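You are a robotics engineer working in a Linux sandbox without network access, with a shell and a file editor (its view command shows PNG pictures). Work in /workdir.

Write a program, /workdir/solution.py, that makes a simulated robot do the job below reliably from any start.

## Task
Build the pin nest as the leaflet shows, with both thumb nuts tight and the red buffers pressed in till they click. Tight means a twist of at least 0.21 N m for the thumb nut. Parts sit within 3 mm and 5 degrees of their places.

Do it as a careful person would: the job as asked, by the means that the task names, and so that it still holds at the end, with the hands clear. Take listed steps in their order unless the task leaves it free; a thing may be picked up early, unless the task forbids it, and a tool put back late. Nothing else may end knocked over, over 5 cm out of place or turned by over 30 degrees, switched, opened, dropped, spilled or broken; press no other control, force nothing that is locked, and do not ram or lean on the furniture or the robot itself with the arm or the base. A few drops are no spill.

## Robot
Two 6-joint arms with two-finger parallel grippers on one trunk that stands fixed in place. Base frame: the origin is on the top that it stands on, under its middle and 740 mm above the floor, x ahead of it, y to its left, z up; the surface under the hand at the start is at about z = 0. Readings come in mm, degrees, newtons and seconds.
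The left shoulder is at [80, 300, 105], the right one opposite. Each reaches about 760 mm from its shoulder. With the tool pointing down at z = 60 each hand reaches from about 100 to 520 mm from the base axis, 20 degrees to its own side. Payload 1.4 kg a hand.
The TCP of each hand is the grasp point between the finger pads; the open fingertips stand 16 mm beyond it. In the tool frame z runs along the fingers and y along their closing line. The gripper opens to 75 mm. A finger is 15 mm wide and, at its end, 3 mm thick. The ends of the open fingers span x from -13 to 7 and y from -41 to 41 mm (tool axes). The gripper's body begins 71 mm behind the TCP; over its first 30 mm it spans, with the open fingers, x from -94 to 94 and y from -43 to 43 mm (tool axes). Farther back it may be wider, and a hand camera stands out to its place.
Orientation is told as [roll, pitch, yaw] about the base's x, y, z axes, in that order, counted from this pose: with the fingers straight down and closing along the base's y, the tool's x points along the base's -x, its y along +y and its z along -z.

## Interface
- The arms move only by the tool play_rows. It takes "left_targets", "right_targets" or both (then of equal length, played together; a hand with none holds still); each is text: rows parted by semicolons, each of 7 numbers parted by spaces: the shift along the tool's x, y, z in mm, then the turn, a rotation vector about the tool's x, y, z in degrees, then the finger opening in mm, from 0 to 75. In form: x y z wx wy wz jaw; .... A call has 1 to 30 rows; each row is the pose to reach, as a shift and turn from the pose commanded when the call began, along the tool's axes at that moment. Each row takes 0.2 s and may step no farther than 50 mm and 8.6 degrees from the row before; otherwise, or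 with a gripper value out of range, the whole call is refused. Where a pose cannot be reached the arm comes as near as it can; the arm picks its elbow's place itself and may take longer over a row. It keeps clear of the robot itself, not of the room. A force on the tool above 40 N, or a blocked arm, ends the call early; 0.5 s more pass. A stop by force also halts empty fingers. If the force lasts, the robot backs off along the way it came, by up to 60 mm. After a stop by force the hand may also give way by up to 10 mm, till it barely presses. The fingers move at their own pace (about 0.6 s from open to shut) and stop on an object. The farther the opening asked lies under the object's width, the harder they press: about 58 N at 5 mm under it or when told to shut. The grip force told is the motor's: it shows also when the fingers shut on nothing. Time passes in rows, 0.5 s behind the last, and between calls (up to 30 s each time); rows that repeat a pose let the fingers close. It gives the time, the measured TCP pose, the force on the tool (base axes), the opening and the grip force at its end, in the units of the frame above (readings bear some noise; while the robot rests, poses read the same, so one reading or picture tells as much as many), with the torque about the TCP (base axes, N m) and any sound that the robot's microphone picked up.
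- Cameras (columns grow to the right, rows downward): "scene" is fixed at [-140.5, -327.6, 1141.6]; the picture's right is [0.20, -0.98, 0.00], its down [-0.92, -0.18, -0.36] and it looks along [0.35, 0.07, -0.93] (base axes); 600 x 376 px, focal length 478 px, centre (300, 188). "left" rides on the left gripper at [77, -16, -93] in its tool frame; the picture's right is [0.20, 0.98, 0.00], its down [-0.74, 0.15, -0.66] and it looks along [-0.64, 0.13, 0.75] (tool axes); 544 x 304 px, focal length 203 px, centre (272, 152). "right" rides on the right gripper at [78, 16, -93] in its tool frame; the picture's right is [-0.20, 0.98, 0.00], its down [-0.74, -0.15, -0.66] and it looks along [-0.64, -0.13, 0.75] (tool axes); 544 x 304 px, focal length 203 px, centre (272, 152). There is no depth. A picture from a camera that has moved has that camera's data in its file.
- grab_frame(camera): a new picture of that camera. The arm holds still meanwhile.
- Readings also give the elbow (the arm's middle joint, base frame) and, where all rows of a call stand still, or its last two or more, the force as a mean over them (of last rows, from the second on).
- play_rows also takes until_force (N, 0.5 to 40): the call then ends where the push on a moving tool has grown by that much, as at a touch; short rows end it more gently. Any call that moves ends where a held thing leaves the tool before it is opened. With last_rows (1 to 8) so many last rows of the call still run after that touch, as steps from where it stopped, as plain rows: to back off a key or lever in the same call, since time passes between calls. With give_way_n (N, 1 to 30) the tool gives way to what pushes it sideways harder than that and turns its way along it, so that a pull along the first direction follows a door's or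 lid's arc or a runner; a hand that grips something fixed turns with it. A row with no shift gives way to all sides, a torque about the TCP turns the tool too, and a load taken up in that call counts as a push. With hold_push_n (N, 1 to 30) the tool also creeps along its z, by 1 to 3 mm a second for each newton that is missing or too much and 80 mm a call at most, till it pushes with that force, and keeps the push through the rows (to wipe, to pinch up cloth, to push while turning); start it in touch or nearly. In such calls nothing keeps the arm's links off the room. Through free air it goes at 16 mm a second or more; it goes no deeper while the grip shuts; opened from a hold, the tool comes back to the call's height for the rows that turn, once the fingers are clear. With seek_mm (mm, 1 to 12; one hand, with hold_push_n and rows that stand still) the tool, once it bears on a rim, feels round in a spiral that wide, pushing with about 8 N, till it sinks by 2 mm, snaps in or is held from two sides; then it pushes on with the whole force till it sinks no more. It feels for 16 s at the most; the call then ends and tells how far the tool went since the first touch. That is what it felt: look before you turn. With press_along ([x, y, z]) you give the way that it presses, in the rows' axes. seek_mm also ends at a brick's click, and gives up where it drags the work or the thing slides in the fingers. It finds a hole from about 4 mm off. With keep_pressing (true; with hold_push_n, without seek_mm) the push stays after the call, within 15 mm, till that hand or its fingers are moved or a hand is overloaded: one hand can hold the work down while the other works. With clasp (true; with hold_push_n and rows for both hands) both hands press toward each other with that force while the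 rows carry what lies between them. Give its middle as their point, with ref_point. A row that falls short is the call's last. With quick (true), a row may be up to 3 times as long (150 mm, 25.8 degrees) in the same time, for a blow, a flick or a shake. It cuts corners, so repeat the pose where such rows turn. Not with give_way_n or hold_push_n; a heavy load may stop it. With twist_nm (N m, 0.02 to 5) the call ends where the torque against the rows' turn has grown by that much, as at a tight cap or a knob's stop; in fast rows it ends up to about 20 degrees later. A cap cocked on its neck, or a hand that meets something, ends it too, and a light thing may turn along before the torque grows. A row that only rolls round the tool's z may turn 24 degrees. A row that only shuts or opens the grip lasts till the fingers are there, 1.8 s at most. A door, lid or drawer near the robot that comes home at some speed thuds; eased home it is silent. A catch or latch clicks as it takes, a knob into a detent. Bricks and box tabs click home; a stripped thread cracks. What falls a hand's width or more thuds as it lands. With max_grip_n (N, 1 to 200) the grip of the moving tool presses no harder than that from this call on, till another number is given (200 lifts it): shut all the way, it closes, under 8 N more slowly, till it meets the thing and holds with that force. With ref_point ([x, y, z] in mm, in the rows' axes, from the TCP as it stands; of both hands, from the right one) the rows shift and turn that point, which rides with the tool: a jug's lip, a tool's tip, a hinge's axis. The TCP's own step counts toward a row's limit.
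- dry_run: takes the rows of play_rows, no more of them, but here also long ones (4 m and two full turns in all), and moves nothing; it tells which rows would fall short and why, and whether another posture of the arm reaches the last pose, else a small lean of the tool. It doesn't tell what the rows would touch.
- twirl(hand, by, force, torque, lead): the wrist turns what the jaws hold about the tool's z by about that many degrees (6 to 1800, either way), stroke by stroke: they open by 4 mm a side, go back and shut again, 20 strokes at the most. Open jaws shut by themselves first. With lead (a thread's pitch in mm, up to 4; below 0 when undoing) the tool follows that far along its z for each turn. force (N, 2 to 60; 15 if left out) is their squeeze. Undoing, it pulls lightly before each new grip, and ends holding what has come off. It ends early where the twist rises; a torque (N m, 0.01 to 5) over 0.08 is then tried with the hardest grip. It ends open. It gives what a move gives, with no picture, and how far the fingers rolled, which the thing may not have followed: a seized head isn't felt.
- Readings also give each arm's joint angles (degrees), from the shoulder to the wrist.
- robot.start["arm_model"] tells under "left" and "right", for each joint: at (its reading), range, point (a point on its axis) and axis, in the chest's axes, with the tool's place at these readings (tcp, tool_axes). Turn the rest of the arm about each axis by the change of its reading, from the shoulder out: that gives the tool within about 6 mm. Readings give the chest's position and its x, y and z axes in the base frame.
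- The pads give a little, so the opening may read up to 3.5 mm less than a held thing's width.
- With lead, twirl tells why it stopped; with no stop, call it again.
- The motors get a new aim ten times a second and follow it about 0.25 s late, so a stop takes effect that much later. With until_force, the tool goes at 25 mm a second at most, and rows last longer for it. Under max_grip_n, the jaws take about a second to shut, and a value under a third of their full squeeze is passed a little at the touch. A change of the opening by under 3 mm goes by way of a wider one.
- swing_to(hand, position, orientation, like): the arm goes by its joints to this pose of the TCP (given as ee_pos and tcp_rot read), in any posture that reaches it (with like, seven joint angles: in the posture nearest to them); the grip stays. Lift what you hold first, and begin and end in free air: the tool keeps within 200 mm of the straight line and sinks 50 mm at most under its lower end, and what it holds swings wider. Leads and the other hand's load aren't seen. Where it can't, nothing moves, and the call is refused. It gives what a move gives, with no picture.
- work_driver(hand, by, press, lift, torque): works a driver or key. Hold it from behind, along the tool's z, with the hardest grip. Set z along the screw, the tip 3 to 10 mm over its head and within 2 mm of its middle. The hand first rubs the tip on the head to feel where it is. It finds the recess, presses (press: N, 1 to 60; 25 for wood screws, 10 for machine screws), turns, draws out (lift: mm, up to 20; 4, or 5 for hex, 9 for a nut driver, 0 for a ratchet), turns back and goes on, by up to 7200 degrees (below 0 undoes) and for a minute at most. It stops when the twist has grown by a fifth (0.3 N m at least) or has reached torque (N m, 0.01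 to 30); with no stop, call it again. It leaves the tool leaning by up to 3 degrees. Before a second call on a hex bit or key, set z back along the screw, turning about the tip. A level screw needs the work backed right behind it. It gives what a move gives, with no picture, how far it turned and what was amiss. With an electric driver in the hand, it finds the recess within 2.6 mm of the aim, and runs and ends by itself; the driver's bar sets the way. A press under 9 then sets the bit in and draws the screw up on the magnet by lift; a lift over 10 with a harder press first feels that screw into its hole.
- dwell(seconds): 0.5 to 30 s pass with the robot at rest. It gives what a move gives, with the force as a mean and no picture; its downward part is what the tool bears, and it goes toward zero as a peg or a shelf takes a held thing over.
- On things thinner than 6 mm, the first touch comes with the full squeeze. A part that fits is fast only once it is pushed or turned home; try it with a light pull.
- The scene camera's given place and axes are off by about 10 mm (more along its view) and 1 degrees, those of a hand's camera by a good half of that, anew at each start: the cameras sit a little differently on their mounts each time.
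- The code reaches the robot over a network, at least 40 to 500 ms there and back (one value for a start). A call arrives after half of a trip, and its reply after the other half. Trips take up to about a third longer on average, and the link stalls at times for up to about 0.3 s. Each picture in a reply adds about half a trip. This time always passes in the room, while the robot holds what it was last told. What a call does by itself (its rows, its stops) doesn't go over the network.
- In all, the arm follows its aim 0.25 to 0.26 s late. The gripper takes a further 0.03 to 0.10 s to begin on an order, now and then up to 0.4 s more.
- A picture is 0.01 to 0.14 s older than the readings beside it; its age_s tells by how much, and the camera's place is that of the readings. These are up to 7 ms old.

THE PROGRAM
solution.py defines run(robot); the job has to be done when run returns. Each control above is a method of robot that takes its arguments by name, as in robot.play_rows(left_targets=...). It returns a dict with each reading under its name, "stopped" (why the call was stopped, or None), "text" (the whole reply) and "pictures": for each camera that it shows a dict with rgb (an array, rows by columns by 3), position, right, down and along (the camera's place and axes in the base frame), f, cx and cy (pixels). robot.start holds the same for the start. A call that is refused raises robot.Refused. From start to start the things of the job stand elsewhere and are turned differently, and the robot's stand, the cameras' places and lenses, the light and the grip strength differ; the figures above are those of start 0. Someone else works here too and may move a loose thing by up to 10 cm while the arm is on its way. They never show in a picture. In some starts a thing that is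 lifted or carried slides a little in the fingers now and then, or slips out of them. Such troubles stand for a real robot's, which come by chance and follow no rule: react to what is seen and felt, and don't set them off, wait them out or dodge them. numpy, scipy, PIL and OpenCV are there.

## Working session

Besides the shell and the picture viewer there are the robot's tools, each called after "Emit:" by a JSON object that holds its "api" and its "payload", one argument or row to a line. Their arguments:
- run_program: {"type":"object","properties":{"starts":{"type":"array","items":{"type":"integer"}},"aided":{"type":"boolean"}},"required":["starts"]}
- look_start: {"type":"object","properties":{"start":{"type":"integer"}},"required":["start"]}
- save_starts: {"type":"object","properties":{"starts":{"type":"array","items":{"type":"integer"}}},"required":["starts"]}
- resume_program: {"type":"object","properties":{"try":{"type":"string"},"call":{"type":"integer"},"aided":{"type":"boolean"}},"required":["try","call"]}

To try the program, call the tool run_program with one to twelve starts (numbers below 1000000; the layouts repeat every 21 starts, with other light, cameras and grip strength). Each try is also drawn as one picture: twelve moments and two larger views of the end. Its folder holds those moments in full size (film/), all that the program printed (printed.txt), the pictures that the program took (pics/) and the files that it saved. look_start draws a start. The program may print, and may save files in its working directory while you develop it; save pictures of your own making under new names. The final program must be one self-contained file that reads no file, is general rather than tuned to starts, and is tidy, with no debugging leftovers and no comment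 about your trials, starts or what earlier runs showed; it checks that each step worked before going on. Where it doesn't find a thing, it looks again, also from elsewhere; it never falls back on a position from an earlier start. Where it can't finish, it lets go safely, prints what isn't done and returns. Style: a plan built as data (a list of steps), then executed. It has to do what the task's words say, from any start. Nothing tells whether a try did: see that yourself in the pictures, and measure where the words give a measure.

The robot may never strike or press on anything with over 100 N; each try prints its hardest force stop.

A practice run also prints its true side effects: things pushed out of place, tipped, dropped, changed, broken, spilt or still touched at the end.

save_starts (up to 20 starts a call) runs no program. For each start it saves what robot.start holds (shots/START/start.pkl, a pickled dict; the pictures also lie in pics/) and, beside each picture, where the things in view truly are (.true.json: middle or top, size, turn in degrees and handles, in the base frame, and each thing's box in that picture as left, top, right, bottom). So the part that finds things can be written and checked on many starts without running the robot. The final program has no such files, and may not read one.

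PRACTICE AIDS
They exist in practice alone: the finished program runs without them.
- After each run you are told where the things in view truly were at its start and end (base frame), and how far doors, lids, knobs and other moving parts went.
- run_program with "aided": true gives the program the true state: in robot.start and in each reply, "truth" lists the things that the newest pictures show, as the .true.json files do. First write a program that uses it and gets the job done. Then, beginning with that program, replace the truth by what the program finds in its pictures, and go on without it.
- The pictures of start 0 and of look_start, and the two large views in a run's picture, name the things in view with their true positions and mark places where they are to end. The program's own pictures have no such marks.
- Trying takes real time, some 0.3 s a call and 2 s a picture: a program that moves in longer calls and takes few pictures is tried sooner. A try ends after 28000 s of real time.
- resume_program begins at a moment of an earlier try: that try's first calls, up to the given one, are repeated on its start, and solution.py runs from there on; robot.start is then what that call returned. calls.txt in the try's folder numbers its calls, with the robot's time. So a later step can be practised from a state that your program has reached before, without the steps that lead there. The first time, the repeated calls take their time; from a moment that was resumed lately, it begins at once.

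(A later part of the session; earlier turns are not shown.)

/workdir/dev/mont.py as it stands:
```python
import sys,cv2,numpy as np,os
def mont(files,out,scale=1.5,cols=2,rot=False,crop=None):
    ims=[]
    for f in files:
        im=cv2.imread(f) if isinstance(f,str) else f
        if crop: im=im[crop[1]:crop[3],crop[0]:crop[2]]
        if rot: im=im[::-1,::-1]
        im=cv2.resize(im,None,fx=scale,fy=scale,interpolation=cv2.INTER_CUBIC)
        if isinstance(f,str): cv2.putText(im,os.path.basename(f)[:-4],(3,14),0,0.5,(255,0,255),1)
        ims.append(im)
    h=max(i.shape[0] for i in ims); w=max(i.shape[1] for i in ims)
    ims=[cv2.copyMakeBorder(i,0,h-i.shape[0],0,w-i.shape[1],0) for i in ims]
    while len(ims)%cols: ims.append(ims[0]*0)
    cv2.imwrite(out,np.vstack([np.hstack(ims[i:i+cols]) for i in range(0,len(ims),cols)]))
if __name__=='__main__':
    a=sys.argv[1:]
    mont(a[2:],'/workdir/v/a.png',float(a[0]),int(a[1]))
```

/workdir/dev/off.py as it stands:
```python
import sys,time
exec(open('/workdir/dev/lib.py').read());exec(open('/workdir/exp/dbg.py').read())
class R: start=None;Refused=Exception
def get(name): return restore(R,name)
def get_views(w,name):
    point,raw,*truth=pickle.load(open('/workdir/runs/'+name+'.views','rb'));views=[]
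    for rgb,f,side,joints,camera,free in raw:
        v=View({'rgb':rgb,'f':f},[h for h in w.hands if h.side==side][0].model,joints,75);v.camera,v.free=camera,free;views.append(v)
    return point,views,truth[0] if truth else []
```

```bash
cd /workdir; grep -n -A45 "^== buffer 2 in its hole" runs/043_start160/log.txt | cut -c1-170 | head -90; grep -n -A25 "^== buffer 2 clicked home" runs/043_start163/log.txt | cut -c1-170 | head -60
```

```text
491:== buffer 2 in its hole  t 843.9 call 463 real 1553
492-   chose 25.498985040700802 left [ 123.47 -121.94   14.69] lean 0.0333326963540698 tilt -5.423093221961147e-18 spin 0.012348517499411306
493-   #177 part score 0.78 seen 1.00 moved [-1.86  1.48  0.39  0.02  0.09  0.  ]
494-   settle [-0.25 -2.3   4.18] [ 0.09 -0.34 -0.46  0.11  0.03  0.3 ]
495-   settle [-0.48 -1.17  4.63] [ 0.09 -0.29 -0.6   0.51  0.03  0.24]
496-   settle [-0.78  0.27  0.61] [ 0.09  0.08 -0.26  0.38  0.03  0.24]
497-   #178 part score 0.75 seen 1.00 moved [ 0.42 -0.36  0.54  0.06 -0.01 -0.  ]
498-   trim [-0.35 -0.12] [-0.56  0.91 -0.89  0.72]
499-   trim [ 0.21 -0.11] [-0.55  0.91 -0.89  0.72]
500-   off by [ 0.52 -0.77 -0.19]
501-   width 16.3 59.0
502-   #179 held score 0.72 seen 0.48 moved [ 0.62  0.33  0.02  0.08  0.13 -0.  ]
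503-   grip [ 0.35  0.61 30.7 ] -0.06443325892786327
504-   #180 held score 0.73 seen 0.44 moved [ 0.29 -1.14  0.72 -4.83 -2.79 -0.03]
505-   #181 base score 0.85 seen 0.43 moved [-1.13 -1.71 -0.23 -0.18  0.13 -0.15]
506-   foot from entry [-0.39 -0.67 70.58] [-3.12  4.92]
507-   settle [ 2.35 -3.1   2.38] [ 0.15 -0.39 -0.4  -0.23  0.03  1.12]
508-   settle [-3.79  2.38 -3.72] [ 0.05  0.3   0.79 -0.14  0.03  0.1 ]
509-   settle [ 4.21 -2.89  3.46] [ 0.01 -0.46 -0.65 -0.14  0.03  0.1 ]
510-   #182 held score 0.64 seen 0.46 moved [-0.23  0.74  0.26  1.78  0.89  0.01]
511-   #183 base score 0.82 seen 0.37 moved [ 0.86  2.43 -0.11  0.11 -0.21 -0.01]
512-   foot from entry [-0.82 -0.83  7.7 ] [ 0.58 -1.42]
513-   trim [-0.63  0.34] [-0.58  1.01 -0.89  0.72]
514-   trim [-0.07  0.09] [-0.63  0.98 -0.87  0.76]
515-   landed [-0.9   0.06 -0.02]
516-   #184 held score 0.67 seen 0.46 moved [ 0.01 -0.05  0.13 -0.22 -0.28  0.  ]
517-   #185 base score 0.82 seen 0.31 moved [ 0.84 -0.67 -0.4  -0.11 -0.    0.08]
518-   foot from entry [-1.44  1.54  0.73] [ 2.62 -3.26]
519-   settle [ 0.25  0.71 -0.77] [ 0.03  0.26 -0.02 -0.02  0.28  0.13]
520-   #186 held score 0.66 seen 0.46 moved [-0.15  0.06  0.1  -0.01 -0.06  0.  ]
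521-   #187 base score 0.82 seen 0.37 moved [-0.34  0.45  0.51 -0.08 -0.12  0.13]
522-   foot from entry [ 0.69 -0.35  5.56] [0.  0.4]
523-   trim [-0.43  0.  ] [-0.63  0.98 -0.87  0.76]
524-   trim [-0.07  0.  ] [-0.66  0.97 -0.87  0.76]
525-   landed [ 0.15  0.   -2.49]
526-   #188 held score 0.67 seen 0.46 moved [ 0.07 -0.12  0.1  -0.39 -0.36  0.02]
527-   #189 base score 0.85 seen 0.32 moved [ 0.68  0.5  -0.66  0.01 -0.01  0.06]
528-   foot from entry [-0.15  0.19 -1.62] [ 1.74 -0.48]
529-   settle [-0.53  1.12  0.04] [-0.09  0.07 -0.02  0.24  0.03 -0.24]
530-   #190 held score 0.66 seen 0.46 moved [-0.02  0.14  0.16  0.15  0.01  0.01]
531-   #191 base score 0.83 seen 0.36 moved [-0.87 -0.6   0.67 -0.05 -0.15 -0.29]
532-   foot from entry [1.11 0.28 5.01] [-0.18  0.06]
533-   trim [-0.44  0.17] [-0.66  0.97 -0.87  0.76]
534-   trim [ 0.17 -0.18] [-0.49  1.05 -0.92  0.64]
535-   trim [-0.31  0.26] [-0.61  0.81 -0.76  0.72]
536-   trim [-0.07  0.25] [-0.63  0.79 -0.68  0.88]
--
576:== buffer 2 in its hole upset t 933.6 call 523 real 1732
577-   relay 0 35.895177093734965 [182.61  23.87  28.56]
578-   #206 held score 0.69 seen 0.48 moved [ 0.12  0.18 -0.28  0.32  1.03  0.  ]
579-   settle [ 1.12 -1.63  1.28] [-0.05  0.23 -0.64  0.32 -0.06 -0.07]
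580-   settle [ 1.41 -1.16  0.95] [-0.13  0.17 -0.48  0.18 -0.06 -0.24]
581-   settle [-0.53  0.39 -0.14] [ 0.05 -0.08  0.15 -0.07 -0.06 -0.24]
582-   #207 part score 0.76 seen 1.00 moved [-0.12  0.3   0.35  0.03  0.12  0.  ]
583-   check buffer [179.97  25.74  14.25] 2 0.75 [ 0.46 -1.25 -0.13]
584-   searched [266.56 195.02  51.25] 3 missing {}
585-
586:== buffer 2 in its hole  t 968.8 call 546 real 1769
587-   chose 20.979864544383815 left [179.97  25.74  14.25] lean 0.12195634035407187 tilt -5.564246184341738e-18 spin -0.009996710515404397
588-   #208 part score 0.81 seen 1.00 moved [1.65 0.52 0.24 0.03 0.02 0.  ]
589-   settle [ 0.05 -0.42  1.53] [ 0.05 -0.17 -0.18  0.21  0.06  0.19]
590-   #209 part score 0.72 seen 1.00 moved [-1.23 -0.03  0.15 -0.02  0.09 -0.  ]
591-   trim [-0.39 -0.49] [-0.65  0.75 -0.78  0.78]
592-   trim [ 0.06 -0.07] [-0.68  0.74 -0.83  0.76]
593-   off by [ 0.22 -0.11 -0.31]
594-   width 16.3 59.4
595-   #210 held score 0.73 seen 0.46 moved [ 0.82  0.5   0.05  0.03 -0.15  0.  ]
596-   grip [-0.62  0.61 30.7 ] -1.1194938642065038
597-   #211 held score 0.72 seen 0.46 moved [ 0.14  0.14 -0.53 -0.28  0.17  0.  ]
598-   #212 base score 0.86 seen 0.23 moved [-0.7  -3.23  0.03 -0.23  0.1  -0.48]
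599-   foot from entry [ 0.28  4.08 64.84] [0.02 0.06]
600-   settle [ 1.28 -0.49  1.21] [ 0.01 -0.19 -0.13  0.02  0.01  0.55]
601-   #213 held score 0.88 seen 0.48 moved [-0.68 -0.83 -0.02 -2.15  1.33  0.03]
602-   #214 base score 0.94 seen 0.14 moved [ 0.46  1.12  0.27  0.09 -0.06  0.21]
603-   foot from entry [-1.32 -1.82  3.74] [1.63 2.08]
604-   trim [-0.42  0.62] [-0.68  0.74 -0.83  0.76]
605-   trim [-0.45 -0.07] [-0.82  0.67 -0.85  0.71]
606-   trim [-0.04 -0.07] [-0.86  0.65 -0.85  0.71]
607-   HEARD snap call 563
608-   landed [ -2.73   1.05 -10.62]
609-   #215 held score 0.76 seen 0.48 moved [ 0.48  0.83 -0.03  1.58 -1.06 -0.11]
610-   #216 base score 0.93 seen 0.12 moved [-0.59  0.68 -0.36  0.04  0.13 -0.01]
611-   foot from entry [ -0.8    0.83 -10.14] [ 3.03 -1.03]
612-
613-== buffer 2 clicked home  t 995.6 call 564 real 1811
614-   #217 base score 0.90 seen 0.17 moved [ 0.7  -0.27 -0.12 -0.06 -0.01 -0.03]
615-   #218 seated score 0.84 seen 0.92 moved [ 0.   -0.01  0.07 -0.47 -0.44  0.  ]
616-LEFT [] real 1821
603:== buffer 2 clicked home  t 1007.6 call 542 real 1799
604-   lowered [-4.51  1.84 -2.23] [-2.2, 0.4, 12.5] 
605-buffer 2 clicked home: the buffer has not clicked
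606-
607:== buffer 2 clicked home upset t 1014.6 call 546 real 1813
608-   check buffer [262.98  42.44  23.94] 3 0.74 [ 1.85 -1.73 -0.01]
609-   searched [262.28  43.12  81.97] 3 missing {}
610-
611:== buffer 2 clicked home  t 1033.2 call 560 real 1833
612-   #216 part score 0.82 seen 0.92 moved [ 3.   -1.9   0.21 -0.08 -0.04 -0.01]
613-   settle [ 6.7  -2.06  5.37] [-0.39 -0.28 -0.92 -0.08  0.25  0.15]
614-   settle [ 2.6   0.97 -1.72] [-0.28  0.5  -0.27  0.01  0.25  0.11]
615-   #217 part score 0.75 seen 0.76 moved [-1.1  -1.82 -0.   -0.13 -0.07  0.01]
616-   trim [-0.8  0.3] [-0.93  0.61 -1.75  1.01]
617-   trim [0.31 0.2 ] [-0.91  0.62 -1.65  1.11]
618-   HEARD snap call 570
619-   off by [-0.42  0.04  0.18]
620-   #218 base score 0.94 seen 0.16 moved [-1.63 -1.98  0.15 -0.18  0.16 -0.11]
621-   #219 seated score 0.86 seen 0.93 moved [ 0.03 -0.02  0.93 -0.35 -0.2   0.  ]
622-LEFT [] real 1863
```

Emit:
{"api": "run_program", "payload": {
  "starts": [165,166,167,169,180,183],
  "aided": true
}}

```text
start 165: the program ran to its end; ended at 1203 s after 684 calls; force stops 0; side effects: none; picture: runs/044_start165/film.png
truly, at the start (base frame, mm): brass datum pin middle [84.0, 85.0, 35.0], turned 41.0 degrees; steel nest pin middle [427.0, 102.0, 35.0], turned -152.0 degrees; steel nest pin middle [236.0, -211.0, 35.0], turned 63.0 degrees; steel nest pin middle [415.0, -84.0, 35.0], turned 162.0 degrees; steel nest pin middle [163.0, -5.0, 35.0], turned 177.0 degrees; steel nest pin middle [295.0, 344.0, 35.0], turned 122.0 degrees; steel nest pin middle [500.0, 293.0, 35.0], turned 177.0 degrees; keeper plate middle [385.0, -363.0, 20.0], turned -82.0 degrees; spacer sleeve middle [451.0, -178.0, 6.0], turned 17.0 degrees; spacer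 sleeve middle [178.0, -101.0, 6.0], turned 167.0 degrees; thumb nut middle [162.0, -280.0, 8.0], turned 132.0 degrees; push-in buffer middle [202.0, -445.0, 15.0], turned -175.0 degrees; thumb nut middle [160.0, -470.0, 8.0], turned -99.0 degrees; push-in buffer middle [214.0, -305.0, 15.0], turned 155.0 degrees; plate rest middle [385.0, -363.0, 8.0], turned -82.0 degrees; red light module middle [350.0, 415.0, 15.0], turned -90.0 degrees
truly, at the end (base frame, mm): brass datum pin middle [310.0, -50.0, 41.0], turned 41.0 degrees; steel nest pin middle [310.0, -91.0, 41.0], turned 148.0 degrees; steel nest pin middle [310.0, -9.0, 41.0], turned 93.0 degrees; steel nest pin middle [346.0, -71.0, 41.0], turned 177.0 degrees; steel nest pin middle [346.0, -29.0, 41.0], turned 101.0 degrees; steel nest pin middle [274.0, -71.0, 41.0], turned 91.0 degrees; steel nest pin middle [274.0, -29.0, 41.0], turned -56.0 degrees; keeper plate middle [310.0, -50.0, 34.0], turned -90.0 degrees; thumb nut middle [310.0, 45.0, 46.0], turned 0.0 degrees; push-in buffer middle [263.0, -144.0, 23.0], turned -68.0 degrees; thumb nut middle [310.0, -145.0, 45.0], turned -82.0 degrees; push-in buffer middle [263.0, 44.0, 23.0], turned -23.0 degrees; ring light housing middle [240.0, 580.0, 14.0], turned -90.0 degrees; red light module middle [300.0, 465.0, 15.0], turned -90.0 degrees; buffer holder middle [245.0, -385.0, 8.0], turned -90.0 degrees; module holder middle [300.0, 440.0, 5.0], turned -90.0 degrees
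missing {}
steel pin 3 in its hole: the steel pin is not where it was
sleeve 2 on its stud: the hand does not get to the sleeve
thumb nut 2 on its stud: the nut is not where it was
thumb nut 2 on its stud: the nut is not where it was
thumb nut 2 on its stud: the nut is not where it was
LEFT [] real 1998

start 166: the program ran to its end; ended at 1001 s after 554 calls; force stops 0; side effects: none; picture: runs/044_start166/film.png
truly, at the start (base frame, mm): brass datum pin middle [458.0, 428.0, 35.0], turned -45.0 degrees; steel nest pin middle [322.0, 475.0, 35.0], turned 82.0 degrees; steel nest pin middle [132.0, 460.0, 35.0], turned 8.0 degrees; steel nest pin middle [117.0, 153.0, 35.0], turned -42.0 degrees; steel nest pin middle [309.0, 250.0, 35.0], turned -12.0 degrees; steel nest pin middle [202.0, 93.0, 35.0], turned -146.0 degrees; steel nest pin middle [437.0, 179.0, 35.0], turned 165.0 degrees; keeper plate middle [408.0, -208.0, 20.0], turned -86.0 degrees; spacer sleeve middle [288.0, -302.0, 6.0], turned 40.0 degrees; spacer sleeve middle [405.0, -24.0, 6.0], turned -174.0 degrees; thumb nut middle [76.0, 61.0, 8.0], turned -117.0 degrees; push-in buffer middle [195.0, -178.0, 15.0], turned -122.0 degrees; thumb nut middle [249.0, -76.0, 8.0], turned 48.0 degrees; push-in buffer middle [111.0, -20.0, 15.0], turned -22.0 degrees; plate rest middle [408.0, -208.0, 8.0], turned -86.0 degrees; pin holder middle [300.0, 360.0, 9.0], turned -90.0 degrees
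truly, at the end (base frame, mm): brass datum pin middle [310.0, 100.0, 41.0], turned -105.0 degrees; steel nest pin middle [310.0, 59.0, 41.0], turned -98.0 degrees; steel nest pin middle [346.0, 121.0, 41.0], turned -68.0 degrees; steel nest pin middle [346.0, 79.0, 41.0], turned -57.0 degrees; steel nest pin middle [274.0, 79.0, 41.0], turned -117.0 degrees; steel nest pin middle [310.0, 141.0, 41.0], turned -176.0 degrees; steel nest pin middle [274.0, 121.0, 41.0], turned 121.0 degrees; keeper plate middle [310.0, 100.0, 34.0], turned -90.0 degrees; thumb nut middle [310.0, 195.0, 46.0], turned 15.0 degrees; push-in buffer middle [263.0, 6.0, 23.0], turned -122.0 degrees; thumb nut middle [310.0, 5.0, 45.0], turned 99.0 degrees; push-in buffer middle [263.0, 194.0, 23.0], turned 113.0 degrees; red light module middle [250.0, 565.0, 15.0], turned -90.0 degrees; green cap box middle [180.0, -640.0, 22.0], turned -85.0 degrees; white light module middle [300.0, 565.0, 15.0], turned -90.0 degrees; red light module middle [250.0, 615.0, 15.0], turned -90.0 degrees
missing {}
thumb nut 2 on its stud: the nut is not where it was
LEFT [] real 1841

start 167: the program ran to its end; ended at 1254 s after 757 calls; force stops 1, the hardest at 49 N; side effects: nest buffer is still touched; picture: runs/044_start167/film.png
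truly, at the start (base frame, mm): brass datum pin middle [447.0, 31.0, 35.0], turned -154.0 degrees; steel nest pin middle [535.0, 32.0, 35.0], turned -60.0 degrees; steel nest pin middle [447.0, -150.0, 35.0], turned 79.0 degrees; steel nest pin middle [444.0, -61.0, 35.0], turned -101.0 degrees; steel nest pin middle [109.0, 101.0, 35.0], turned 71.0 degrees; steel nest pin middle [470.0, 181.0, 35.0], turned -123.0 degrees; steel nest pin middle [56.0, -110.0, 35.0], turned -100.0 degrees; keeper plate middle [405.0, -508.0, 20.0], turned -93.0 degrees; spacer sleeve middle [215.0, -654.0, 6.0], turned 119.0 degrees; thumb nut middle [141.0, -510.0, 8.0], turned -127.0 degrees; thumb nut middle [207.0, -64.0, 8.0], turned -106.0 degrees; push-in buffer middle [418.0, -240.0, 15.0], turned 113.0 degrees; white light module middle [350.0, 315.0, 15.0], turned -90.0 degrees; red light module middle [350.0, 265.0, 15.0], turned -90.0 degrees; red light module middle [300.0, 315.0, 15.0], turned -90.0 degrees; white light module middle [300.0, 265.0, 15.0], turned -90.0 degrees
truly, at the end (base frame, mm): brass datum pin middle [310.0, -199.0, 41.0], turned 176.0 degrees; steel nest pin middle [274.0, -220.0, 41.0], turned -90.0 degrees; steel nest pin middle [346.0, -220.0, 41.0], turned 4.0 degrees; steel nest pin middle [310.0, -241.0, 41.0], turned -71.0 degrees; steel nest pin middle [346.0, -179.0, 41.0], turned -19.0 degrees; steel nest pin middle [274.0, -178.0, 41.0], turned 141.0 degrees; steel nest pin middle [310.0, -158.0, 41.0], turned -86.0 degrees; keeper plate middle [310.0, -200.0, 34.0], turned 89.0 degrees; spacer sleeve middle [309.0, -295.0, 24.0], turned -24.0 degrees; thumb nut middle [310.0, -104.0, 46.0], turned 89.0 degrees; push-in buffer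 middle [150.0, -310.0, 15.0], turned 67.0 degrees; thumb nut middle [310.0, -294.0, 45.0], turned -75.0 degrees; push-in buffer middle [263.0, -293.0, 23.0], turned 105.0 degrees; nest base middle [310.0, -199.0, 24.0], turned -90.0 degrees; ring light housing middle [240.0, 430.0, 14.0], turned -90.0 degrees; buffer holder middle [245.0, -535.0, 8.0], turned -90.0 degrees
missing {}
steel pin 6 in its hole: the steel pin does not find its place
buffer 2 in its hole: stopped in row 4 (right hand): the force on the tool passed its limit at 49 N (the readings are from after the stop); the commanded pose is now the measured one
buffer 2 in its hole: no buffer is in sight and in reach
buffer 2 in its hole: the right hand cannot reach so far
buffer 2 in its hole: no buffer is in sight and in reach
buffer 2 in its hole: the right hand cannot reach so far
buffer 2 in its hole: no buffer is in sight and in reach
buffer 2 in its hole: the right hand cannot reach so far
buffer 2 in its hole: the right hand cannot reach so far
buffer 2 in its hole: the right hand cannot reach so far
buffer 2 in its hole: the right hand cannot reach so far
buffer 2 in its hole: the right hand cannot reach so far
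buffer 2 in its hole: the right hand cannot reach so far
buffer 2 in its hole: the right hand cannot reach so far
buffer 2 in its hole: the right hand cannot reach so far
buffer 2 in its hole: the right hand cannot reach so far
buffer 2 in its hole: the right hand cannot reach so far
LEFT ['buffer 2 in its hole', 'buffer 2 clicked home'] real 2769

start 169: the program ran to its end; ended at 1769 s after 910 calls; force stops 0; side effects: none; picture: runs/044_start169/film.png
truly, at the start (base frame, mm): brass datum pin middle [438.0, 91.0, 35.0], turned 149.0 degrees; steel nest pin middle [118.0, 458.0, 16.0], turned 77.0 degrees; steel nest pin middle [386.0, 397.0, 35.0], turned 125.0 degrees; steel nest pin middle [283.0, 511.0, 16.0], turned 134.0 degrees; steel nest pin middle [513.0, 461.0, 35.0], turned -92.0 degrees; steel nest pin middle [419.0, 221.0, 35.0], turned -15.0 degrees; steel nest pin middle [422.0, 161.0, 35.0], turned -87.0 degrees; keeper plate middle [400.0, -147.0, 20.0], turned -83.0 degrees; spacer sleeve middle [200.0, 93.0, 6.0], turned -18.0 degrees; spacer sleeve middle [231.0, -85.0, 6.0], turned -160.0 degrees; thumb nut middle [228.0, -347.0, 8.0], turned -68.0 degrees; push-in buffer middle [86.0, -96.0, 15.0], turned 108.0 degrees; thumb nut middle [196.0, 149.0, 8.0], turned 92.0 degrees; push-in buffer middle [464.0, 30.0, 15.0], turned -109.0 degrees; plate rest middle [400.0, -147.0, 8.0], turned -83.0 degrees; buffer holder middle [245.0, -235.0, 8.0], turned -90.0 degrees
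truly, at the end (base frame, mm): brass datum pin middle [310.0, 100.0, 41.0], turned 129.0 degrees; steel nest pin middle [310.0, 59.0, 41.0], turned -78.0 degrees; steel nest pin middle [310.0, 141.0, 41.0], turned 15.0 degrees; steel nest pin middle [274.0, 79.0, 41.0], turned 108.0 degrees; steel nest pin middle [274.0, 121.0, 41.0], turned -34.0 degrees; steel nest pin middle [346.0, 121.0, 41.0], turned -15.0 degrees; steel nest pin middle [346.0, 79.0, 41.0], turned -133.0 degrees; keeper plate middle [310.0, 100.0, 34.0], turned -90.0 degrees; thumb nut middle [310.0, 5.0, 45.0], turned -78.0 degrees; push-in buffer middle [263.0, 6.0, 23.0], turned 79.0 degrees; thumb nut middle [310.0, 195.0, 46.0], turned -82.0 degrees; push-in buffer middle [263.0, 194.0, 23.0], turned -85.0 degrees; red light module middle [250.0, 565.0, 15.0], turned -90.0 degrees; green cap box middle [180.0, -640.0, 22.0], turned -85.0 degrees; red light module middle [250.0, 615.0, 15.0], turned -90.0 degrees; white light module middle [300.0, 565.0, 15.0], turned -90.0 degrees
missing {}
steel pin 4 in its hole: stopped in row 8 (left hand): the held thing left the tool; the commanded pose is now the measured one
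steel pin 5 in its hole: the steel pin does not find its place
steel pin 6 in its hole: stopped in row 8 (left hand): the held thing left the tool; the commanded pose is now the measured one
keeper over the pins: the keeper is not where it was
LEFT [] real 2517

start 180: the program ran to its end; ended at 1811 s after 972 calls; force stops 4, the hardest at 44 N; side effects: none; picture: runs/044_start180/film.png
truly, at the start (base frame, mm): brass datum pin middle [28.0, 145.0, 35.0], turned 77.0 degrees; steel nest pin middle [151.0, 191.0, 35.0], turned 134.0 degrees; steel nest pin middle [70.0, 379.0, 56.0], turned -84.0 degrees; steel nest pin middle [317.0, 469.0, 17.0], turned 6.0 degrees; steel nest pin middle [154.0, 287.0, 35.0], turned -159.0 degrees; steel nest pin middle [401.0, 193.0, 35.0], turned 6.0 degrees; steel nest pin middle [387.0, 90.0, 35.0], turned -86.0 degrees; keeper plate middle [351.0, -225.0, 20.0], turned -82.0 degrees; spacer sleeve middle [139.0, 60.0, 6.0], turned -97.0 degrees; spacer sleeve middle [123.0, -84.0, 6.0], turned 96.0 degrees; thumb nut middle [376.0, -57.0, 8.0], turned -89.0 degrees; push-in buffer middle [195.0, -155.0, 15.0], turned -12.0 degrees; thumb nut middle [126.0, -195.0, 8.0], turned 10.0 degrees; push-in buffer middle [176.0, -100.0, 15.0], turned 110.0 degrees; pin holder middle [302.0, 326.0, 9.0], turned -82.0 degrees; plate rest middle [351.0, -225.0, 8.0], turned -82.0 degrees
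truly, at the end (base frame, mm): brass datum pin middle [260.0, 50.0, 41.0], turned 138.0 degrees; steel nest pin middle [260.0, 92.0, 41.0], turned 148.0 degrees; steel nest pin middle [224.0, 71.0, 41.0], turned 41.0 degrees; steel nest pin middle [260.0, 9.0, 41.0], turned -42.0 degrees; steel nest pin middle [224.0, 29.0, 41.0], turned -111.0 degrees; steel nest pin middle [296.0, 29.0, 41.0], turned -64.0 degrees; steel nest pin middle [296.0, 71.0, 41.0], turned 20.0 degrees; keeper plate middle [260.0, 50.0, 34.0], turned 90.0 degrees; push-in buffer middle [213.0, 144.0, 23.0], turned 19.0 degrees; thumb nut middle [260.0, 145.0, 46.0], turned -52.0 degrees; red light module middle [200.0, 516.0, 15.0], turned -88.0 degrees; white light module middle [250.0, 517.0, 15.0], turned -88.0 degrees; red light module middle [199.0, 566.0, 15.0], turned -88.0 degrees; red light module middle [248.0, 568.0, 15.0], turned -88.0 degrees; module holder middle [249.0, 543.0, 5.0], turned -88.0 degrees; red light module middle [300.0, 520.0, 15.0], turned -89.0 degrees
missing {}
brass pin in the middle hole: the hand does not get to the brass pin
steel pin 1 in its hole: the steel pin is not where it was
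steel pin 5 in its hole: the steel pin does not find its place
steel pin 6 in its hole: no steel pin is in sight and in reach
steel pin 6 in its hole: no steel pin is in sight and in reach
steel pin 6 in its hole: stopped in row 11 (left hand): the held thing left the tool; the commanded pose is now the measured one
steel pin 6 in its hole: stopped in row 4 (left hand): the force on the tool passed its limit at 44 N (the readings are from after the stop) (hand on the robot's body); the commanded pose is now the measured one
steel pin 6 in its hole: stopped in row 6 (left hand): the force on the tool passed its limit at 40 N (the readings are from after the stop); the commanded pose is now the measured one
steel pin 6 in its hole: stopped in row 6 (left hand): the force on the tool passed its limit at 40 N (the readings are from after the stop); the commanded pose is now the measured one
steel pin 6 in its hole: stopped in row 5 (left hand): the force on the tool passed its limit at 44 N (the readings are from after the stop); the commanded pose is now the measured one
steel pin 6 in its hole: the steel pin has left the fingers
steel pin 6 in its hole: no steel pin is in sight and in reach
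sleeve 1 on its stud: the hand does not get to the sleeve
LEFT [] real 2640

start 183: the program ran to its end; ended at 1113 s after 669 calls; force stops 0; side effects: none; picture: runs/044_start183/film.png
truly, at the start (base frame, mm): brass datum pin middle [175.0, 116.0, 35.0], turned 92.0 degrees; steel nest pin middle [452.0, 162.0, 35.0], turned -156.0 degrees; steel nest pin middle [343.0, 51.0, 35.0], turned -3.0 degrees; steel nest pin middle [455.0, -26.0, 35.0], turned 4.0 degrees; steel nest pin middle [155.0, 210.0, 16.0], turned -82.0 degrees; steel nest pin middle [166.0, 57.0, 35.0], turned -24.0 degrees; keeper plate middle [377.0, -346.0, 20.0], turned -91.0 degrees; spacer sleeve middle [253.0, -251.0, 6.0], turned -18.0 degrees; spacer sleeve middle [439.0, -168.0, 6.0], turned -112.0 degrees; thumb nut middle [493.0, -370.0, 8.0], turned -68.0 degrees; push-in buffer middle [206.0, -158.0, 15.0], turned 108.0 degrees; thumb nut middle [124.0, -64.0, 8.0], turned 30.0 degrees; plate rest middle [377.0, -346.0, 8.0], turned -91.0 degrees; red light module middle [350.0, 365.0, 15.0], turned -90.0 degrees; white light module middle [300.0, 365.0, 15.0], turned -90.0 degrees; white light module middle [350.0, 415.0, 15.0], turned -90.0 degrees
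truly, at the end (base frame, mm): brass datum pin middle [310.0, -100.0, 41.0], turned 61.0 degrees; steel nest pin middle [346.0, -121.0, 41.0], turned 145.0 degrees; steel nest pin middle [310.0, -58.0, 41.0], turned 12.0 degrees; steel nest pin middle [346.0, -79.0, 41.0], turned 7.0 degrees; steel nest pin middle [310.0, -141.0, 41.0], turned -139.0 degrees; steel nest pin middle [274.0, -79.0, 41.0], turned -45.0 degrees; steel nest pin middle [274.0, -121.0, 41.0], turned -57.0 degrees; keeper plate middle [310.0, -100.0, 34.0], turned -90.0 degrees; thumb nut middle [310.0, -5.0, 46.0], turned 21.0 degrees; push-in buffer middle [263.0, -6.0, 23.0], turned 150.0 degrees; thumb nut middle [310.0, -195.0, 45.0], turned -21.0 degrees; push-in buffer middle [263.0, -194.0, 23.0], turned -67.0 degrees; ring light housing middle [240.0, 530.0, 14.0], turned -90.0 degrees; buffer holder middle [245.0, -435.0, 8.0], turned -90.0 degrees; red light module middle [250.0, 415.0, 15.0], turned -90.0 degrees; red light module middle [300.0, 415.0, 15.0], turned -90.0 degrees
missing {}
steel pin 1 in its hole: stopped in row 8 (right hand): the held thing left the tool; the commanded pose is now the measured one
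steel pin 6 in its hole: the left hand cannot reach so far
thumb nut 2 on its stud: the nut is not where it was
LEFT [] real 1964
```

```bash
cd /workdir; grep -n "^== buffer 2" runs/044_start167/log.txt | head -3; awk '/^== buffer 2 in its hole/{f=1} f' runs/044_start167/log.txt | cut -c1-200 | head -110
```

```text
646:== buffer 2 in its hole  t 932.5 call 573 real 1736
657:== buffer 2 in its hole upset t 951.4 call 586 real 1783
668:== buffer 2 in its hole  t 953.1 call 589 real 1790
== buffer 2 in its hole  t 932.5 call 573 real 1736
   chose 92.97188066103149 right [ 160.02 -310.4    14.74] lean 0.08535252358003763 tilt -36.0 spin 0.01889500958082824
   #230 part score 0.62 seen 1.00 moved [-3.06 -0.35  1.05  0.03 -0.03 -0.  ]
   settle [  2.94  -1.74 -14.95] [ 0.07  0.88  1.43 -4.1   0.59  0.63]
   settle [  3.04  -1.64 -14.75] [ 0.11  0.86  1.39 -4.05  0.6   0.74]
   settle [  3.04  -1.72 -14.75] [ 0.11  0.86  1.39 -4.05  0.64  0.81]
   #231 part score 0.64 seen 1.00 moved [-0.34 -0.47  1.57  0.03 -0.01  0.  ]
   trim [-3.69  0.44] [-0.54  0.5  -0.76  0.66]
   trim [-3.31  0.32] [-0.54  0.5  -0.76  0.66]
buffer 2 in its hole: stopped in row 4 (right hand): the force on the tool passed its limit at 49 N (the readings are from after the stop); the commanded pose is now the measured one

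== buffer 2 in its hole upset t 951.4 call 586 real 1783
   SHORT row 1 (row 1: joint 4 at its end (1 is at the shoulder); short by 8.0 mm and 6.0 degrees) call 588
   dry run 5 right hand would fall short: row 1, 2, 3, 4, 5 (row 1: joint 4 at its end (1 is at the shoulder); short by 9.0 mm and 16.0 degrees; another posture of
   searched [ 164.01 -313.21   78.64] 0 missing {}
   truth steel pin [274.0, -221.0, 41.0] tilt 0 ours (array([ 283., -219.,   41.]), 0)
   truth steel pin [346.0, -221.0, 41.0] tilt 0 ours (array([ 355., -219.,   41.]), 0)
   truth steel pin [310.0, -241.0, 41.0] tilt 0 ours (array([ 319., -240.,   41.]), 0)
   truth sleeve [310.0, -295.0, 24.0] tilt 0 ours (array([ 319., -293.,   24.]), 0)
   truth nut [310.0, -295.0, 45.0] tilt 0 ours (array([ 319., -293.,   47.]), 0)
   truth buffer [263.0, -294.0, 23.0] tilt 0 ours (array([ 272., -293.,   22.]), 0)

== buffer 2 in its hole  t 953.1 call 589 real 1790
   chose 128.28566655047007 right [ 156.61 -311.24   17.37] lean 0.14665279234857162 tilt -36.0 spin 0.0936681691210942
   dry run 2 right hand would fall short: row 1, 2 (row 1: joint 4 at its end (1 is at the shoulder); short by 10.0 mm and 21.0 degrees; another posture of the arm
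buffer 2 in its hole: the right hand cannot get there that way

== buffer 2 in its hole  t 953.1 call 590 real 1799
   chose 134.18631686906758 right [ 156.61 -311.24   17.37] lean 0.14665279234857162 tilt -36.0 spin 0.11968210691220461
   dry run 3 right hand would fall short: row 1, 2, 3 (row 1: joint 4 at its end (1 is at the shoulder); short by 6.0 mm and 12.0 degrees; another posture of the a
buffer 2 in its hole: the right hand cannot get there that way

== buffer 2 in its hole  t 953.1 call 591 real 1809
   chose 137.65448433757643 right [ 156.61 -311.24   17.37] lean 0.14665279234857162 tilt -28.0 spin 0.06127090039834965
   dry run 3 right hand would fall short: row 1, 2, 3 (row 1: joint 4 at its end (1 is at the shoulder); short by 8.0 mm and 16.0 degrees; no clear posture reaches
buffer 2 in its hole: the right hand cannot get there that way

== buffer 2 in its hole  t 953.1 call 592 real 1818
   chose 164.82571227082758 right [ 156.61 -311.24   17.37] lean 0.14665279234857162 tilt -36.0 spin -0.013557794396770802
   dry run 3 right hand would fall short: row 1, 2, 3 (row 1: joint 4 at its end (1 is at the shoulder); short by 10.0 mm and 27.0 degrees; another posture of the 
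buffer 2 in its hole: the right hand cannot get there that way

== buffer 2 in its hole  t 953.1 call 593 real 1828
   chose 172.424956870678 right [ 156.61 -311.24   17.37] lean 0.14665279234857162 tilt -28.0 spin 0.13753990690128143
   dry run 3 right hand would fall short: row 1, 2, 3 (row 1: joint 4 at its end (1 is at the shoulder); short by 8.0 mm and 20.0 degrees; another posture of the a
buffer 2 in its hole: the right hand cannot get there that way

== buffer 2 in its hole  t 953.1 call 594 real 1838
   chose 184.54493242055207 right [ 156.61 -311.24   17.37] lean 0.14665279234857162 tilt -28.0 spin 0.024698121068407974
   dry run 3 right hand would fall short: row 1, 2, 3 (row 1: joint 4 at its end (1 is at the shoulder); short by 10.0 mm and 21.0 degrees; no clear posture reache
buffer 2 in its hole: the right hand cannot get there that way

== buffer 2 in its hole  t 953.1 call 595 real 1847
   chose 199.19686264798077 right [ 156.61 -311.24   17.37] lean 0.14665279234857162 tilt -36.0 spin 0.146024589530479
   dry run 3 right hand would fall short: row 1, 2, 3 (row 1: joint 4 at its end (1 is at the shoulder); short by 8.0 mm and 24.0 degrees; another posture of the a
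buffer 2 in its hole: the right hand cannot get there that way

== buffer 2 in its hole  t 953.1 call 596 real 1858
   chose 247.6703014646704 right [ 156.61 -311.24   17.37] lean 0.14665279234857162 tilt -28.0 spin -0.05088976857912427
   dry run 4 right hand would fall short: row 1, 2, 3, 4 (row 1: joint 4 at its end (1 is at the shoulder); short by 12.0 mm and 23.0 degrees; no clear posture rea
buffer 2 in its hole: the right hand cannot get there that way

== buffer 2 in its hole  t 953.1 call 597 real 1867
   chose 250.49862163247099 right [ 156.61 -311.24   17.37] lean 0.14665279234857162 tilt -36.0 spin 0.14455793770021846
   dry run 3 right hand would fall short: row 1, 2, 3 (row 1: joint 4 at its end (1 is at the shoulder); short by 10.0 mm and 31.0 degrees; another posture of the 
buffer 2 in its hole: the right hand cannot get there that way

== buffer 2 in its hole  t 953.1 call 598 real 1876
   chose 251.63357638623347 right [ 156.61 -311.24   17.37] lean 0.14665279234857162 tilt -10.0 spin 0.146024589530479
   dry run 4 right hand would fall short: row 1, 2, 3, 4 (row 1: joint 4 at its end (1 is at the shoulder); short by 12.0 mm and 21.0 degrees; no clear posture rea
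buffer 2 in its hole: the right hand cannot get there that way

== buffer 2 in its hole  t 953.1 call 599 real 1885
   chose 259.1326628405749 right [ 156.61 -311.24   17.37] lean 0.14665279234857162 tilt -36.0 spin -0.08475368913212933
   dry run 4 right hand would fall short: row 1, 2, 3, 4 (row 1: joint 4 at its end (1 is at the shoulder); short by 14.0 mm and 27.0 degrees; another posture of t
buffer 2 in its hole: the right hand cannot get there that way

== buffer 2 in its hole  t 953.1 call 600 real 1895
   chose 271.57325613920375 right [ 156.61 -311.24   17.37] lean 0.14665279234857162 tilt -20.0 spin 0.14455793770021846
   dry run 4 right hand would fall short: row 1, 2, 3, 4 (row 1: joint 4 at its end (1 is at the shoulder); short by 11.0 mm and 22.0 degrees; no clear posture rea
buffer 2 in its hole: the right hand cannot get there that way

== buffer 2 in its hole  t 953.1 call 601 real 1903
   chose 302.6083863439128 right [ 156.61 -311.24   17.37] lean 0.14665279234857162 tilt -36.0 spin -0.11284178583287344
   dry run 6 right hand would fall short: row 1, 2, 3, 4, 5, 6 (row 1: joint 4 at its end (1 is at the shoulder); short by 9.0 mm and 24.0 degrees; no clear postur
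buffer 2 in its hole: the right hand cannot get there that way

== buffer 2 in its hole  t 953.1 call 602 real 1911
   chose 312.6236883682018 right [ 156.61 -311.24   17.37] lean 0.14665279234857162 tilt -36.0 spin 0.1332399013089754
   dry run 4 right hand would fall short: row 1, 2, 3, 4 (row 1: joint 4 at its end (1 is at the shoulder); short by 11.0 mm and 25.0 degrees; no clear posture rea
buffer 2 in its hole: the right hand cannot get there that way

== buffer 2 in its hole  t 953.1 call 603 real 1920
   chose 316.24165705710766 right [ 156.61 -311.24   17.37] lean 0.14665279234857162 tilt -20.0 spin -0.11284178583287344
   dry run 4 right hand would fall short: row 1, 2, 3, 4 (row 1: joint 4 at its end (1 is at the shoulder); short by 19.0 mm and 32.0 degrees; no clear posture rea
buffer 2 in its hole: the right hand cannot get there that way

== buffer 2 in its hole  t 953.1 call 604 real 1931
   chose 326.05657890078794 right [ 156.61 -311.24   17.37] lean 0.14665279234857162 tilt -6.229976771271361e-17 spin 0.14455793770021846
   dry run 6 right hand would fall short: row 1, 2, 3, 4, 5, 6 (row 1: joint 4 at its end (1 is at the shoulder); short by 14.0 mm and 19.0 degrees; no clear postu
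buffer 2 in its hole: the right hand cannot get there that way

== buffer 2 in its hole  t 953.1 call 605 real 1940
   chose 328.27407341038236 right [ 156.61 -311.24   17.37] lean 0.14665279234857162 tilt -20.0 spin 0.1332399013089754
   dry run 4 right hand would fall short: row 1, 2, 3, 4 (row 1: joint 4 at its end (1 is at the shoulder); short by 14.0 mm and 27.0 degrees; no clear posture rea
buffer 2 in its hole: the right hand cannot get there that way

== buffer 2 in its hole  t 953.1 call 606 real 1949
   chose 346.2310372439799 right [ 156.61 -311.24   17.37] lean 0.14665279234857162 tilt -10.0 spin -0.08475368913212933
   dry run 4 right hand would fall short: row 1, 2, 3, 4 (row 1: joint 4 at its end (1 is at the shoulder); short by 17.0 mm and 29.0 degrees; no clear posture rea
```

View /workdir/runs/044_start167/film.png

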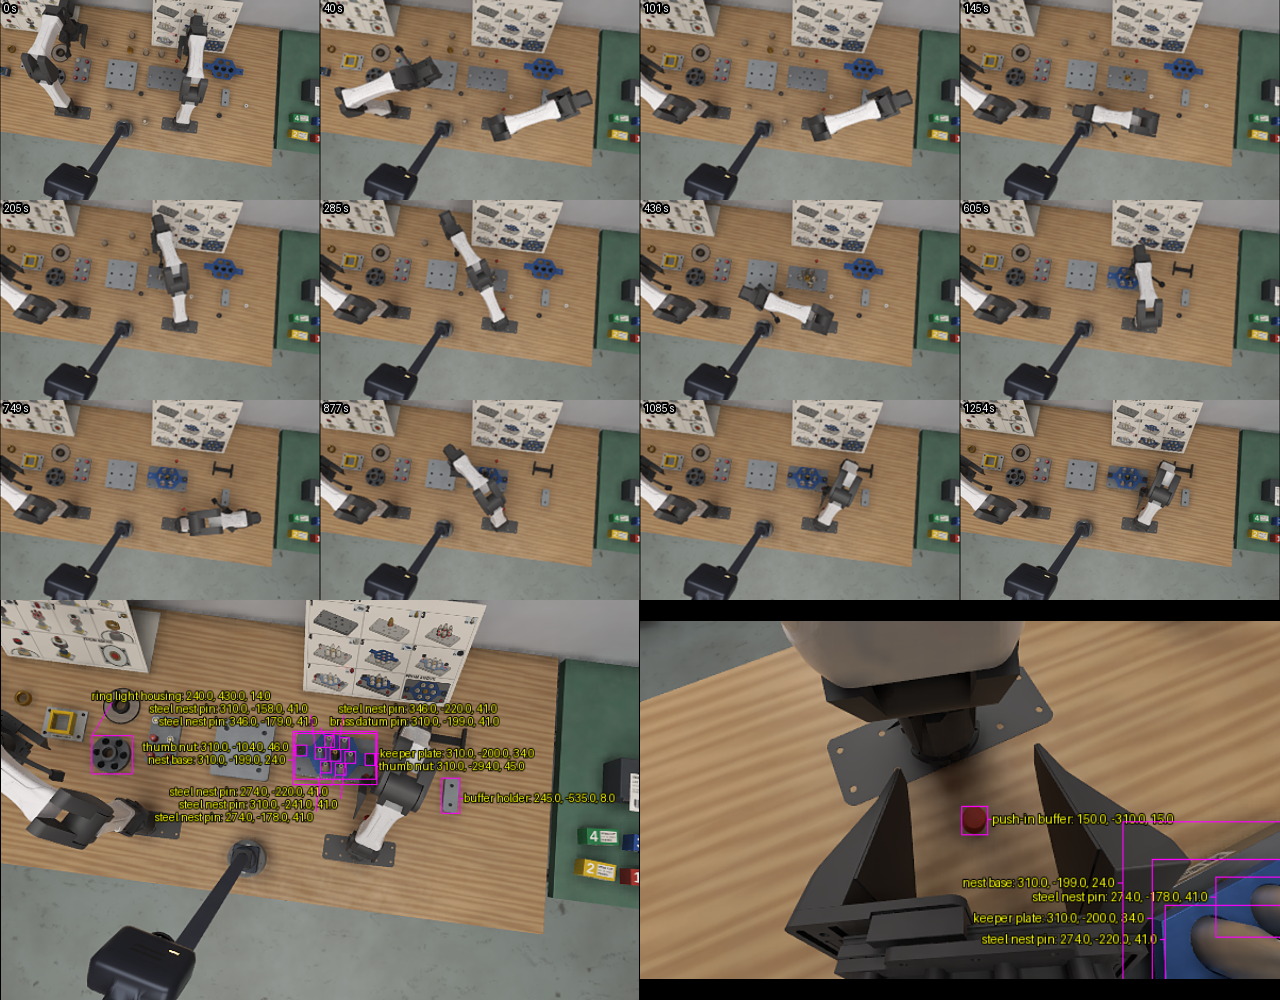

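```bash
cd /workdir; ls runs/044_start167/x*.pkl | head -5; cat dev/x.py; for n in $(ls runs/044_start167/x*.pkl | sed -n '2p;3p;4p;30p' ); do echo $n; python3 dev/x.py $(echo $n | sed 's/runs\///; s/.pkl//'); done; awk '/^== buffer 2 in its hole/{f=1} f' runs/044_start167/log.txt | grep -v "chose\|that way\|^$\|dry run\|^== buffer 2 in its hole  \|truth" | cut -c1-200 | tail -40
```

```text
runs/044_start167/x0257.pkl
runs/044_start167/x0586.pkl
runs/044_start167/x0590.pkl
runs/044_start167/x0591.pkl
runs/044_start167/x0592.pkl
exec(open('/workdir/dev/off.py').read())
for n in sys.argv[1:]:
    w=get(n+'.pkl');h=w.hand
    print('#',n,h.name,'jaw',h.jaw,h.opening,'\n  reading',h.reading,'cmd',joints_for(h.side,h.command),'\n  stance',h.stance[:3,3],h.model.joints(h.stance),'cramped %.1f'%cramped(h.side,h.stance),'tool',h.tool[:3,3],'lags',h.lags[[0,2]].ravel())
    print('  ',[l for l in h.reply['text'].splitlines() if not re.match(r'(left|right)_|chest|time|stops|(left|right) joints',l)],h.reply[h.name+'_force'])
runs/044_start167/x0586.pkl
# 044_start167/x0586 right jaw 42 42.2 
  reading [-15.82  27.07 118.08  93.95  82.37  -6.  ] cmd [-15.82  27.07 118.08  93.95  82.37  -6.  ] 
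  stance [ 165.1  -311.77   30.13] [-11.35  15.68 128.28  74.89  87.09   2.92] cramped 1.7 tool [ 164.01 -313.21   78.64] lags [-0.63 -0.98 -0.94 -0.54 -0.76 -0.97  0.47  0.97  0.57  0.5   0.66  0.65]
   ['stopped in row 4 (right hand): the force on the tool passed its limit at 49 N (the readings are from after the stop); the commanded pose is now the measured one'] [8.9, -7.5, 15.4]
runs/044_start167/x0590.pkl
# 044_start167/x0590 right jaw 42 49.7 
  reading [-16.33  26.63 118.3   93.77  82.98  -5.56] cmd [-16.33  26.63 118.3   93.77  82.98  -5.56] 
  stance [ 165.1  -311.77   30.13] [-11.35  15.68 128.28  74.89  87.09   2.92] cramped 1.7 tool [ 162.7  -315.02   79.1 ] lags [-0.45 -0.95 -0.85 -0.68 -0.78 -0.85  0.45  0.95  0.85  0.68  0.78  0.85]
   ['right hand out of reach, approached as far as the arm can: row 1 (row 1: joint 4 at its end (1 is at the shoulder); short by 8.0 mm and 6.0 degrees)'] [8.4, -10.1, 16.3]
runs/044_start167/x0591.pkl
# 044_start167/x0591 right jaw 42 49.7 
  reading [-16.33  26.63 118.3   93.77  82.98  -5.56] cmd [-16.33  26.63 118.3   93.77  82.98  -5.56] 
  stance [ 165.1  -311.77   30.13] [-11.35  15.68 128.28  74.89  87.09   2.92] cramped 1.7 tool [ 162.7  -315.02   79.1 ] lags [-0.45 -0.95 -0.85 -0.68 -0.78 -0.85  0.45  0.95  0.85  0.68  0.78  0.85]
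   ['right hand out of reach, approached as far as the arm can: row 1 (row 1: joint 4 at its end (1 is at the shoulder); short by 8.0 mm and 6.0 degrees)'] [8.4, -10.1, 16.3]
runs/044_start167/x0617.pkl
# 044_start167/x0617 right jaw 42 49.7 
  reading [-16.33  26.63 118.3   93.77  82.98  -5.56] cmd [-16.33  26.63 118.3   93.77  82.98  -5.56] 
  stance [ 165.1  -311.77   30.13] [-11.35  15.68 128.28  74.89  87.09   2.92] cramped 1.7 tool [ 162.7  -315.02   79.1 ] lags [-0.45 -0.95 -0.85 -0.68 -0.78 -0.85  0.45  0.95  0.85  0.68  0.78  0.85]
   ['right hand out of reach, approached as far as the arm can: row 1 (row 1: joint 4 at its end (1 is at the shoulder); short by 8.0 mm and 6.0 degrees)'] [8.4, -10.1, 16.3]
buffer 2 in its hole: the right hand cannot reach so far
== buffer 2 in its hole upset t 1222.2 call 697 real 2679
   SHORT row 1 (row 1: joint 4 at its end (1 is at the shoulder); short by 7.0 mm and 5.0 degrees) call 699
   SHORT row 1 (row 1: joint 4 at its end (1 is at the shoulder); short by 13.0 mm and 7.0 degrees) call 700
buffer 2 in its hole: the right hand cannot reach so far
== buffer 2 in its hole upset t 1225.4 call 700 real 2687
   SHORT row 1 (row 1: joint 4 at its end (1 is at the shoulder); short by 7.0 mm and 5.0 degrees) call 702
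   SHORT row 1 (row 1: joint 4 at its end (1 is at the shoulder); short by 13.0 mm and 7.0 degrees) call 703
buffer 2 in its hole: the right hand cannot reach so far
== buffer 2 in its hole upset t 1228.7 call 703 real 2697
   SHORT row 1 (row 1: joint 4 at its end (1 is at the shoulder); short by 7.0 mm and 5.0 degrees) call 705
   SHORT row 1 (row 1: joint 4 at its end (1 is at the shoulder); short by 13.0 mm and 7.0 degrees) call 706
buffer 2 in its hole: the right hand cannot reach so far
== buffer 2 in its hole upset t 1231.8 call 706 real 2706
   SHORT row 1 (row 1: joint 4 at its end (1 is at the shoulder); short by 7.0 mm and 5.0 degrees) call 708
   SHORT row 1 (row 1: joint 4 at its end (1 is at the shoulder); short by 13.0 mm and 7.0 degrees) call 709
buffer 2 in its hole: the right hand cannot reach so far
== buffer 2 in its hole upset t 1235.0 call 709 real 2715
   SHORT row 1 (row 1: joint 4 at its end (1 is at the shoulder); short by 7.0 mm and 5.0 degrees) call 711
   SHORT row 1 (row 1: joint 4 at its end (1 is at the shoulder); short by 13.0 mm and 7.0 degrees) call 712
buffer 2 in its hole: the right hand cannot reach so far
== buffer 2 in its hole upset t 1238.2 call 712 real 2726
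   SHORT row 1 (row 1: joint 4 at its end (1 is at the shoulder); short by 7.0 mm and 5.0 degrees) call 714
   SHORT row 1 (row 1: joint 4 at its end (1 is at the shoulder); short by 13.0 mm and 7.0 degrees) call 715
buffer 2 in its hole: the right hand cannot reach so far
== buffer 2 in its hole upset t 1241.3 call 715 real 2735
   SHORT row 1 (row 1: joint 4 at its end (1 is at the shoulder); short by 6.0 mm and 5.0 degrees) call 717
   SHORT row 1 (row 1: joint 4 at its end (1 is at the shoulder); short by 13.0 mm and 7.0 degrees) call 718
buffer 2 in its hole: the right hand cannot reach so far
== buffer 2 in its hole upset t 1244.7 call 718 real 2744
   SHORT row 1 (row 1: joint 4 at its end (1 is at the shoulder); short by 7.0 mm and 5.0 degrees) call 720
   SHORT row 1 (row 1: joint 4 at its end (1 is at the shoulder); short by 13.0 mm and 7.0 degrees) call 721
buffer 2 in its hole: the right hand cannot reach so far
== buffer 2 in its hole upset t 1247.8 call 721 real 2752
   SHORT row 1 (row 1: joint 4 at its end (1 is at the shoulder); short by 7.0 mm and 5.0 degrees) call 723
   SHORT row 1 (row 1: joint 4 at its end (1 is at the shoulder); short by 13.0 mm and 7.0 degrees) call 724
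buffer 2 in its hole: the right hand cannot reach so far
   SHORT row 1 (row 1: joint 4 at its end (1 is at the shoulder); short by 7.0 mm and 5.0 degrees) call 726
   SHORT row 1 (row 1: joint 4 at its end (1 is at the shoulder); short by 13.0 mm and 7.0 degrees) call 727
LEFT ['buffer 2 in its hole', 'buffer 2 clicked home'] real 2769
```

```bash
cd /workdir; ls runs/044_start167/t23*; python3 dev/mont.py 0.6 2 runs/044_start167/t230* runs/044_start167/t231*; sed -n 570,592p runs/044_start167/calls.txt
```

```text
runs/044_start167/t230_part.jpg
runs/044_start167/t231_part.jpg
570 929.7 s swing_to
571 930.7 s play_rows
572 932.5 s play_rows
573 932.6 s grab_frame
574 935.2 s dry_run
575 938.4 s play_rows
576 938.5 s grab_frame
577 940.1 s play_rows
578 941.3 s play_rows
579 942.5 s play_rows
580 943.7 s play_rows
581 943.8 s grab_frame
582 945.2 s play_rows
583 946.4 s play_rows
584 948.6 s play_rows
585 950.0 s play_rows
586 951.4 s play_rows
587 952.3 s play_rows
588 953.1 s play_rows
589 953.7 s dry_run
590 956.0 s dry_run
591 958.6 s dry_run
592 961.0 s dry_run
```

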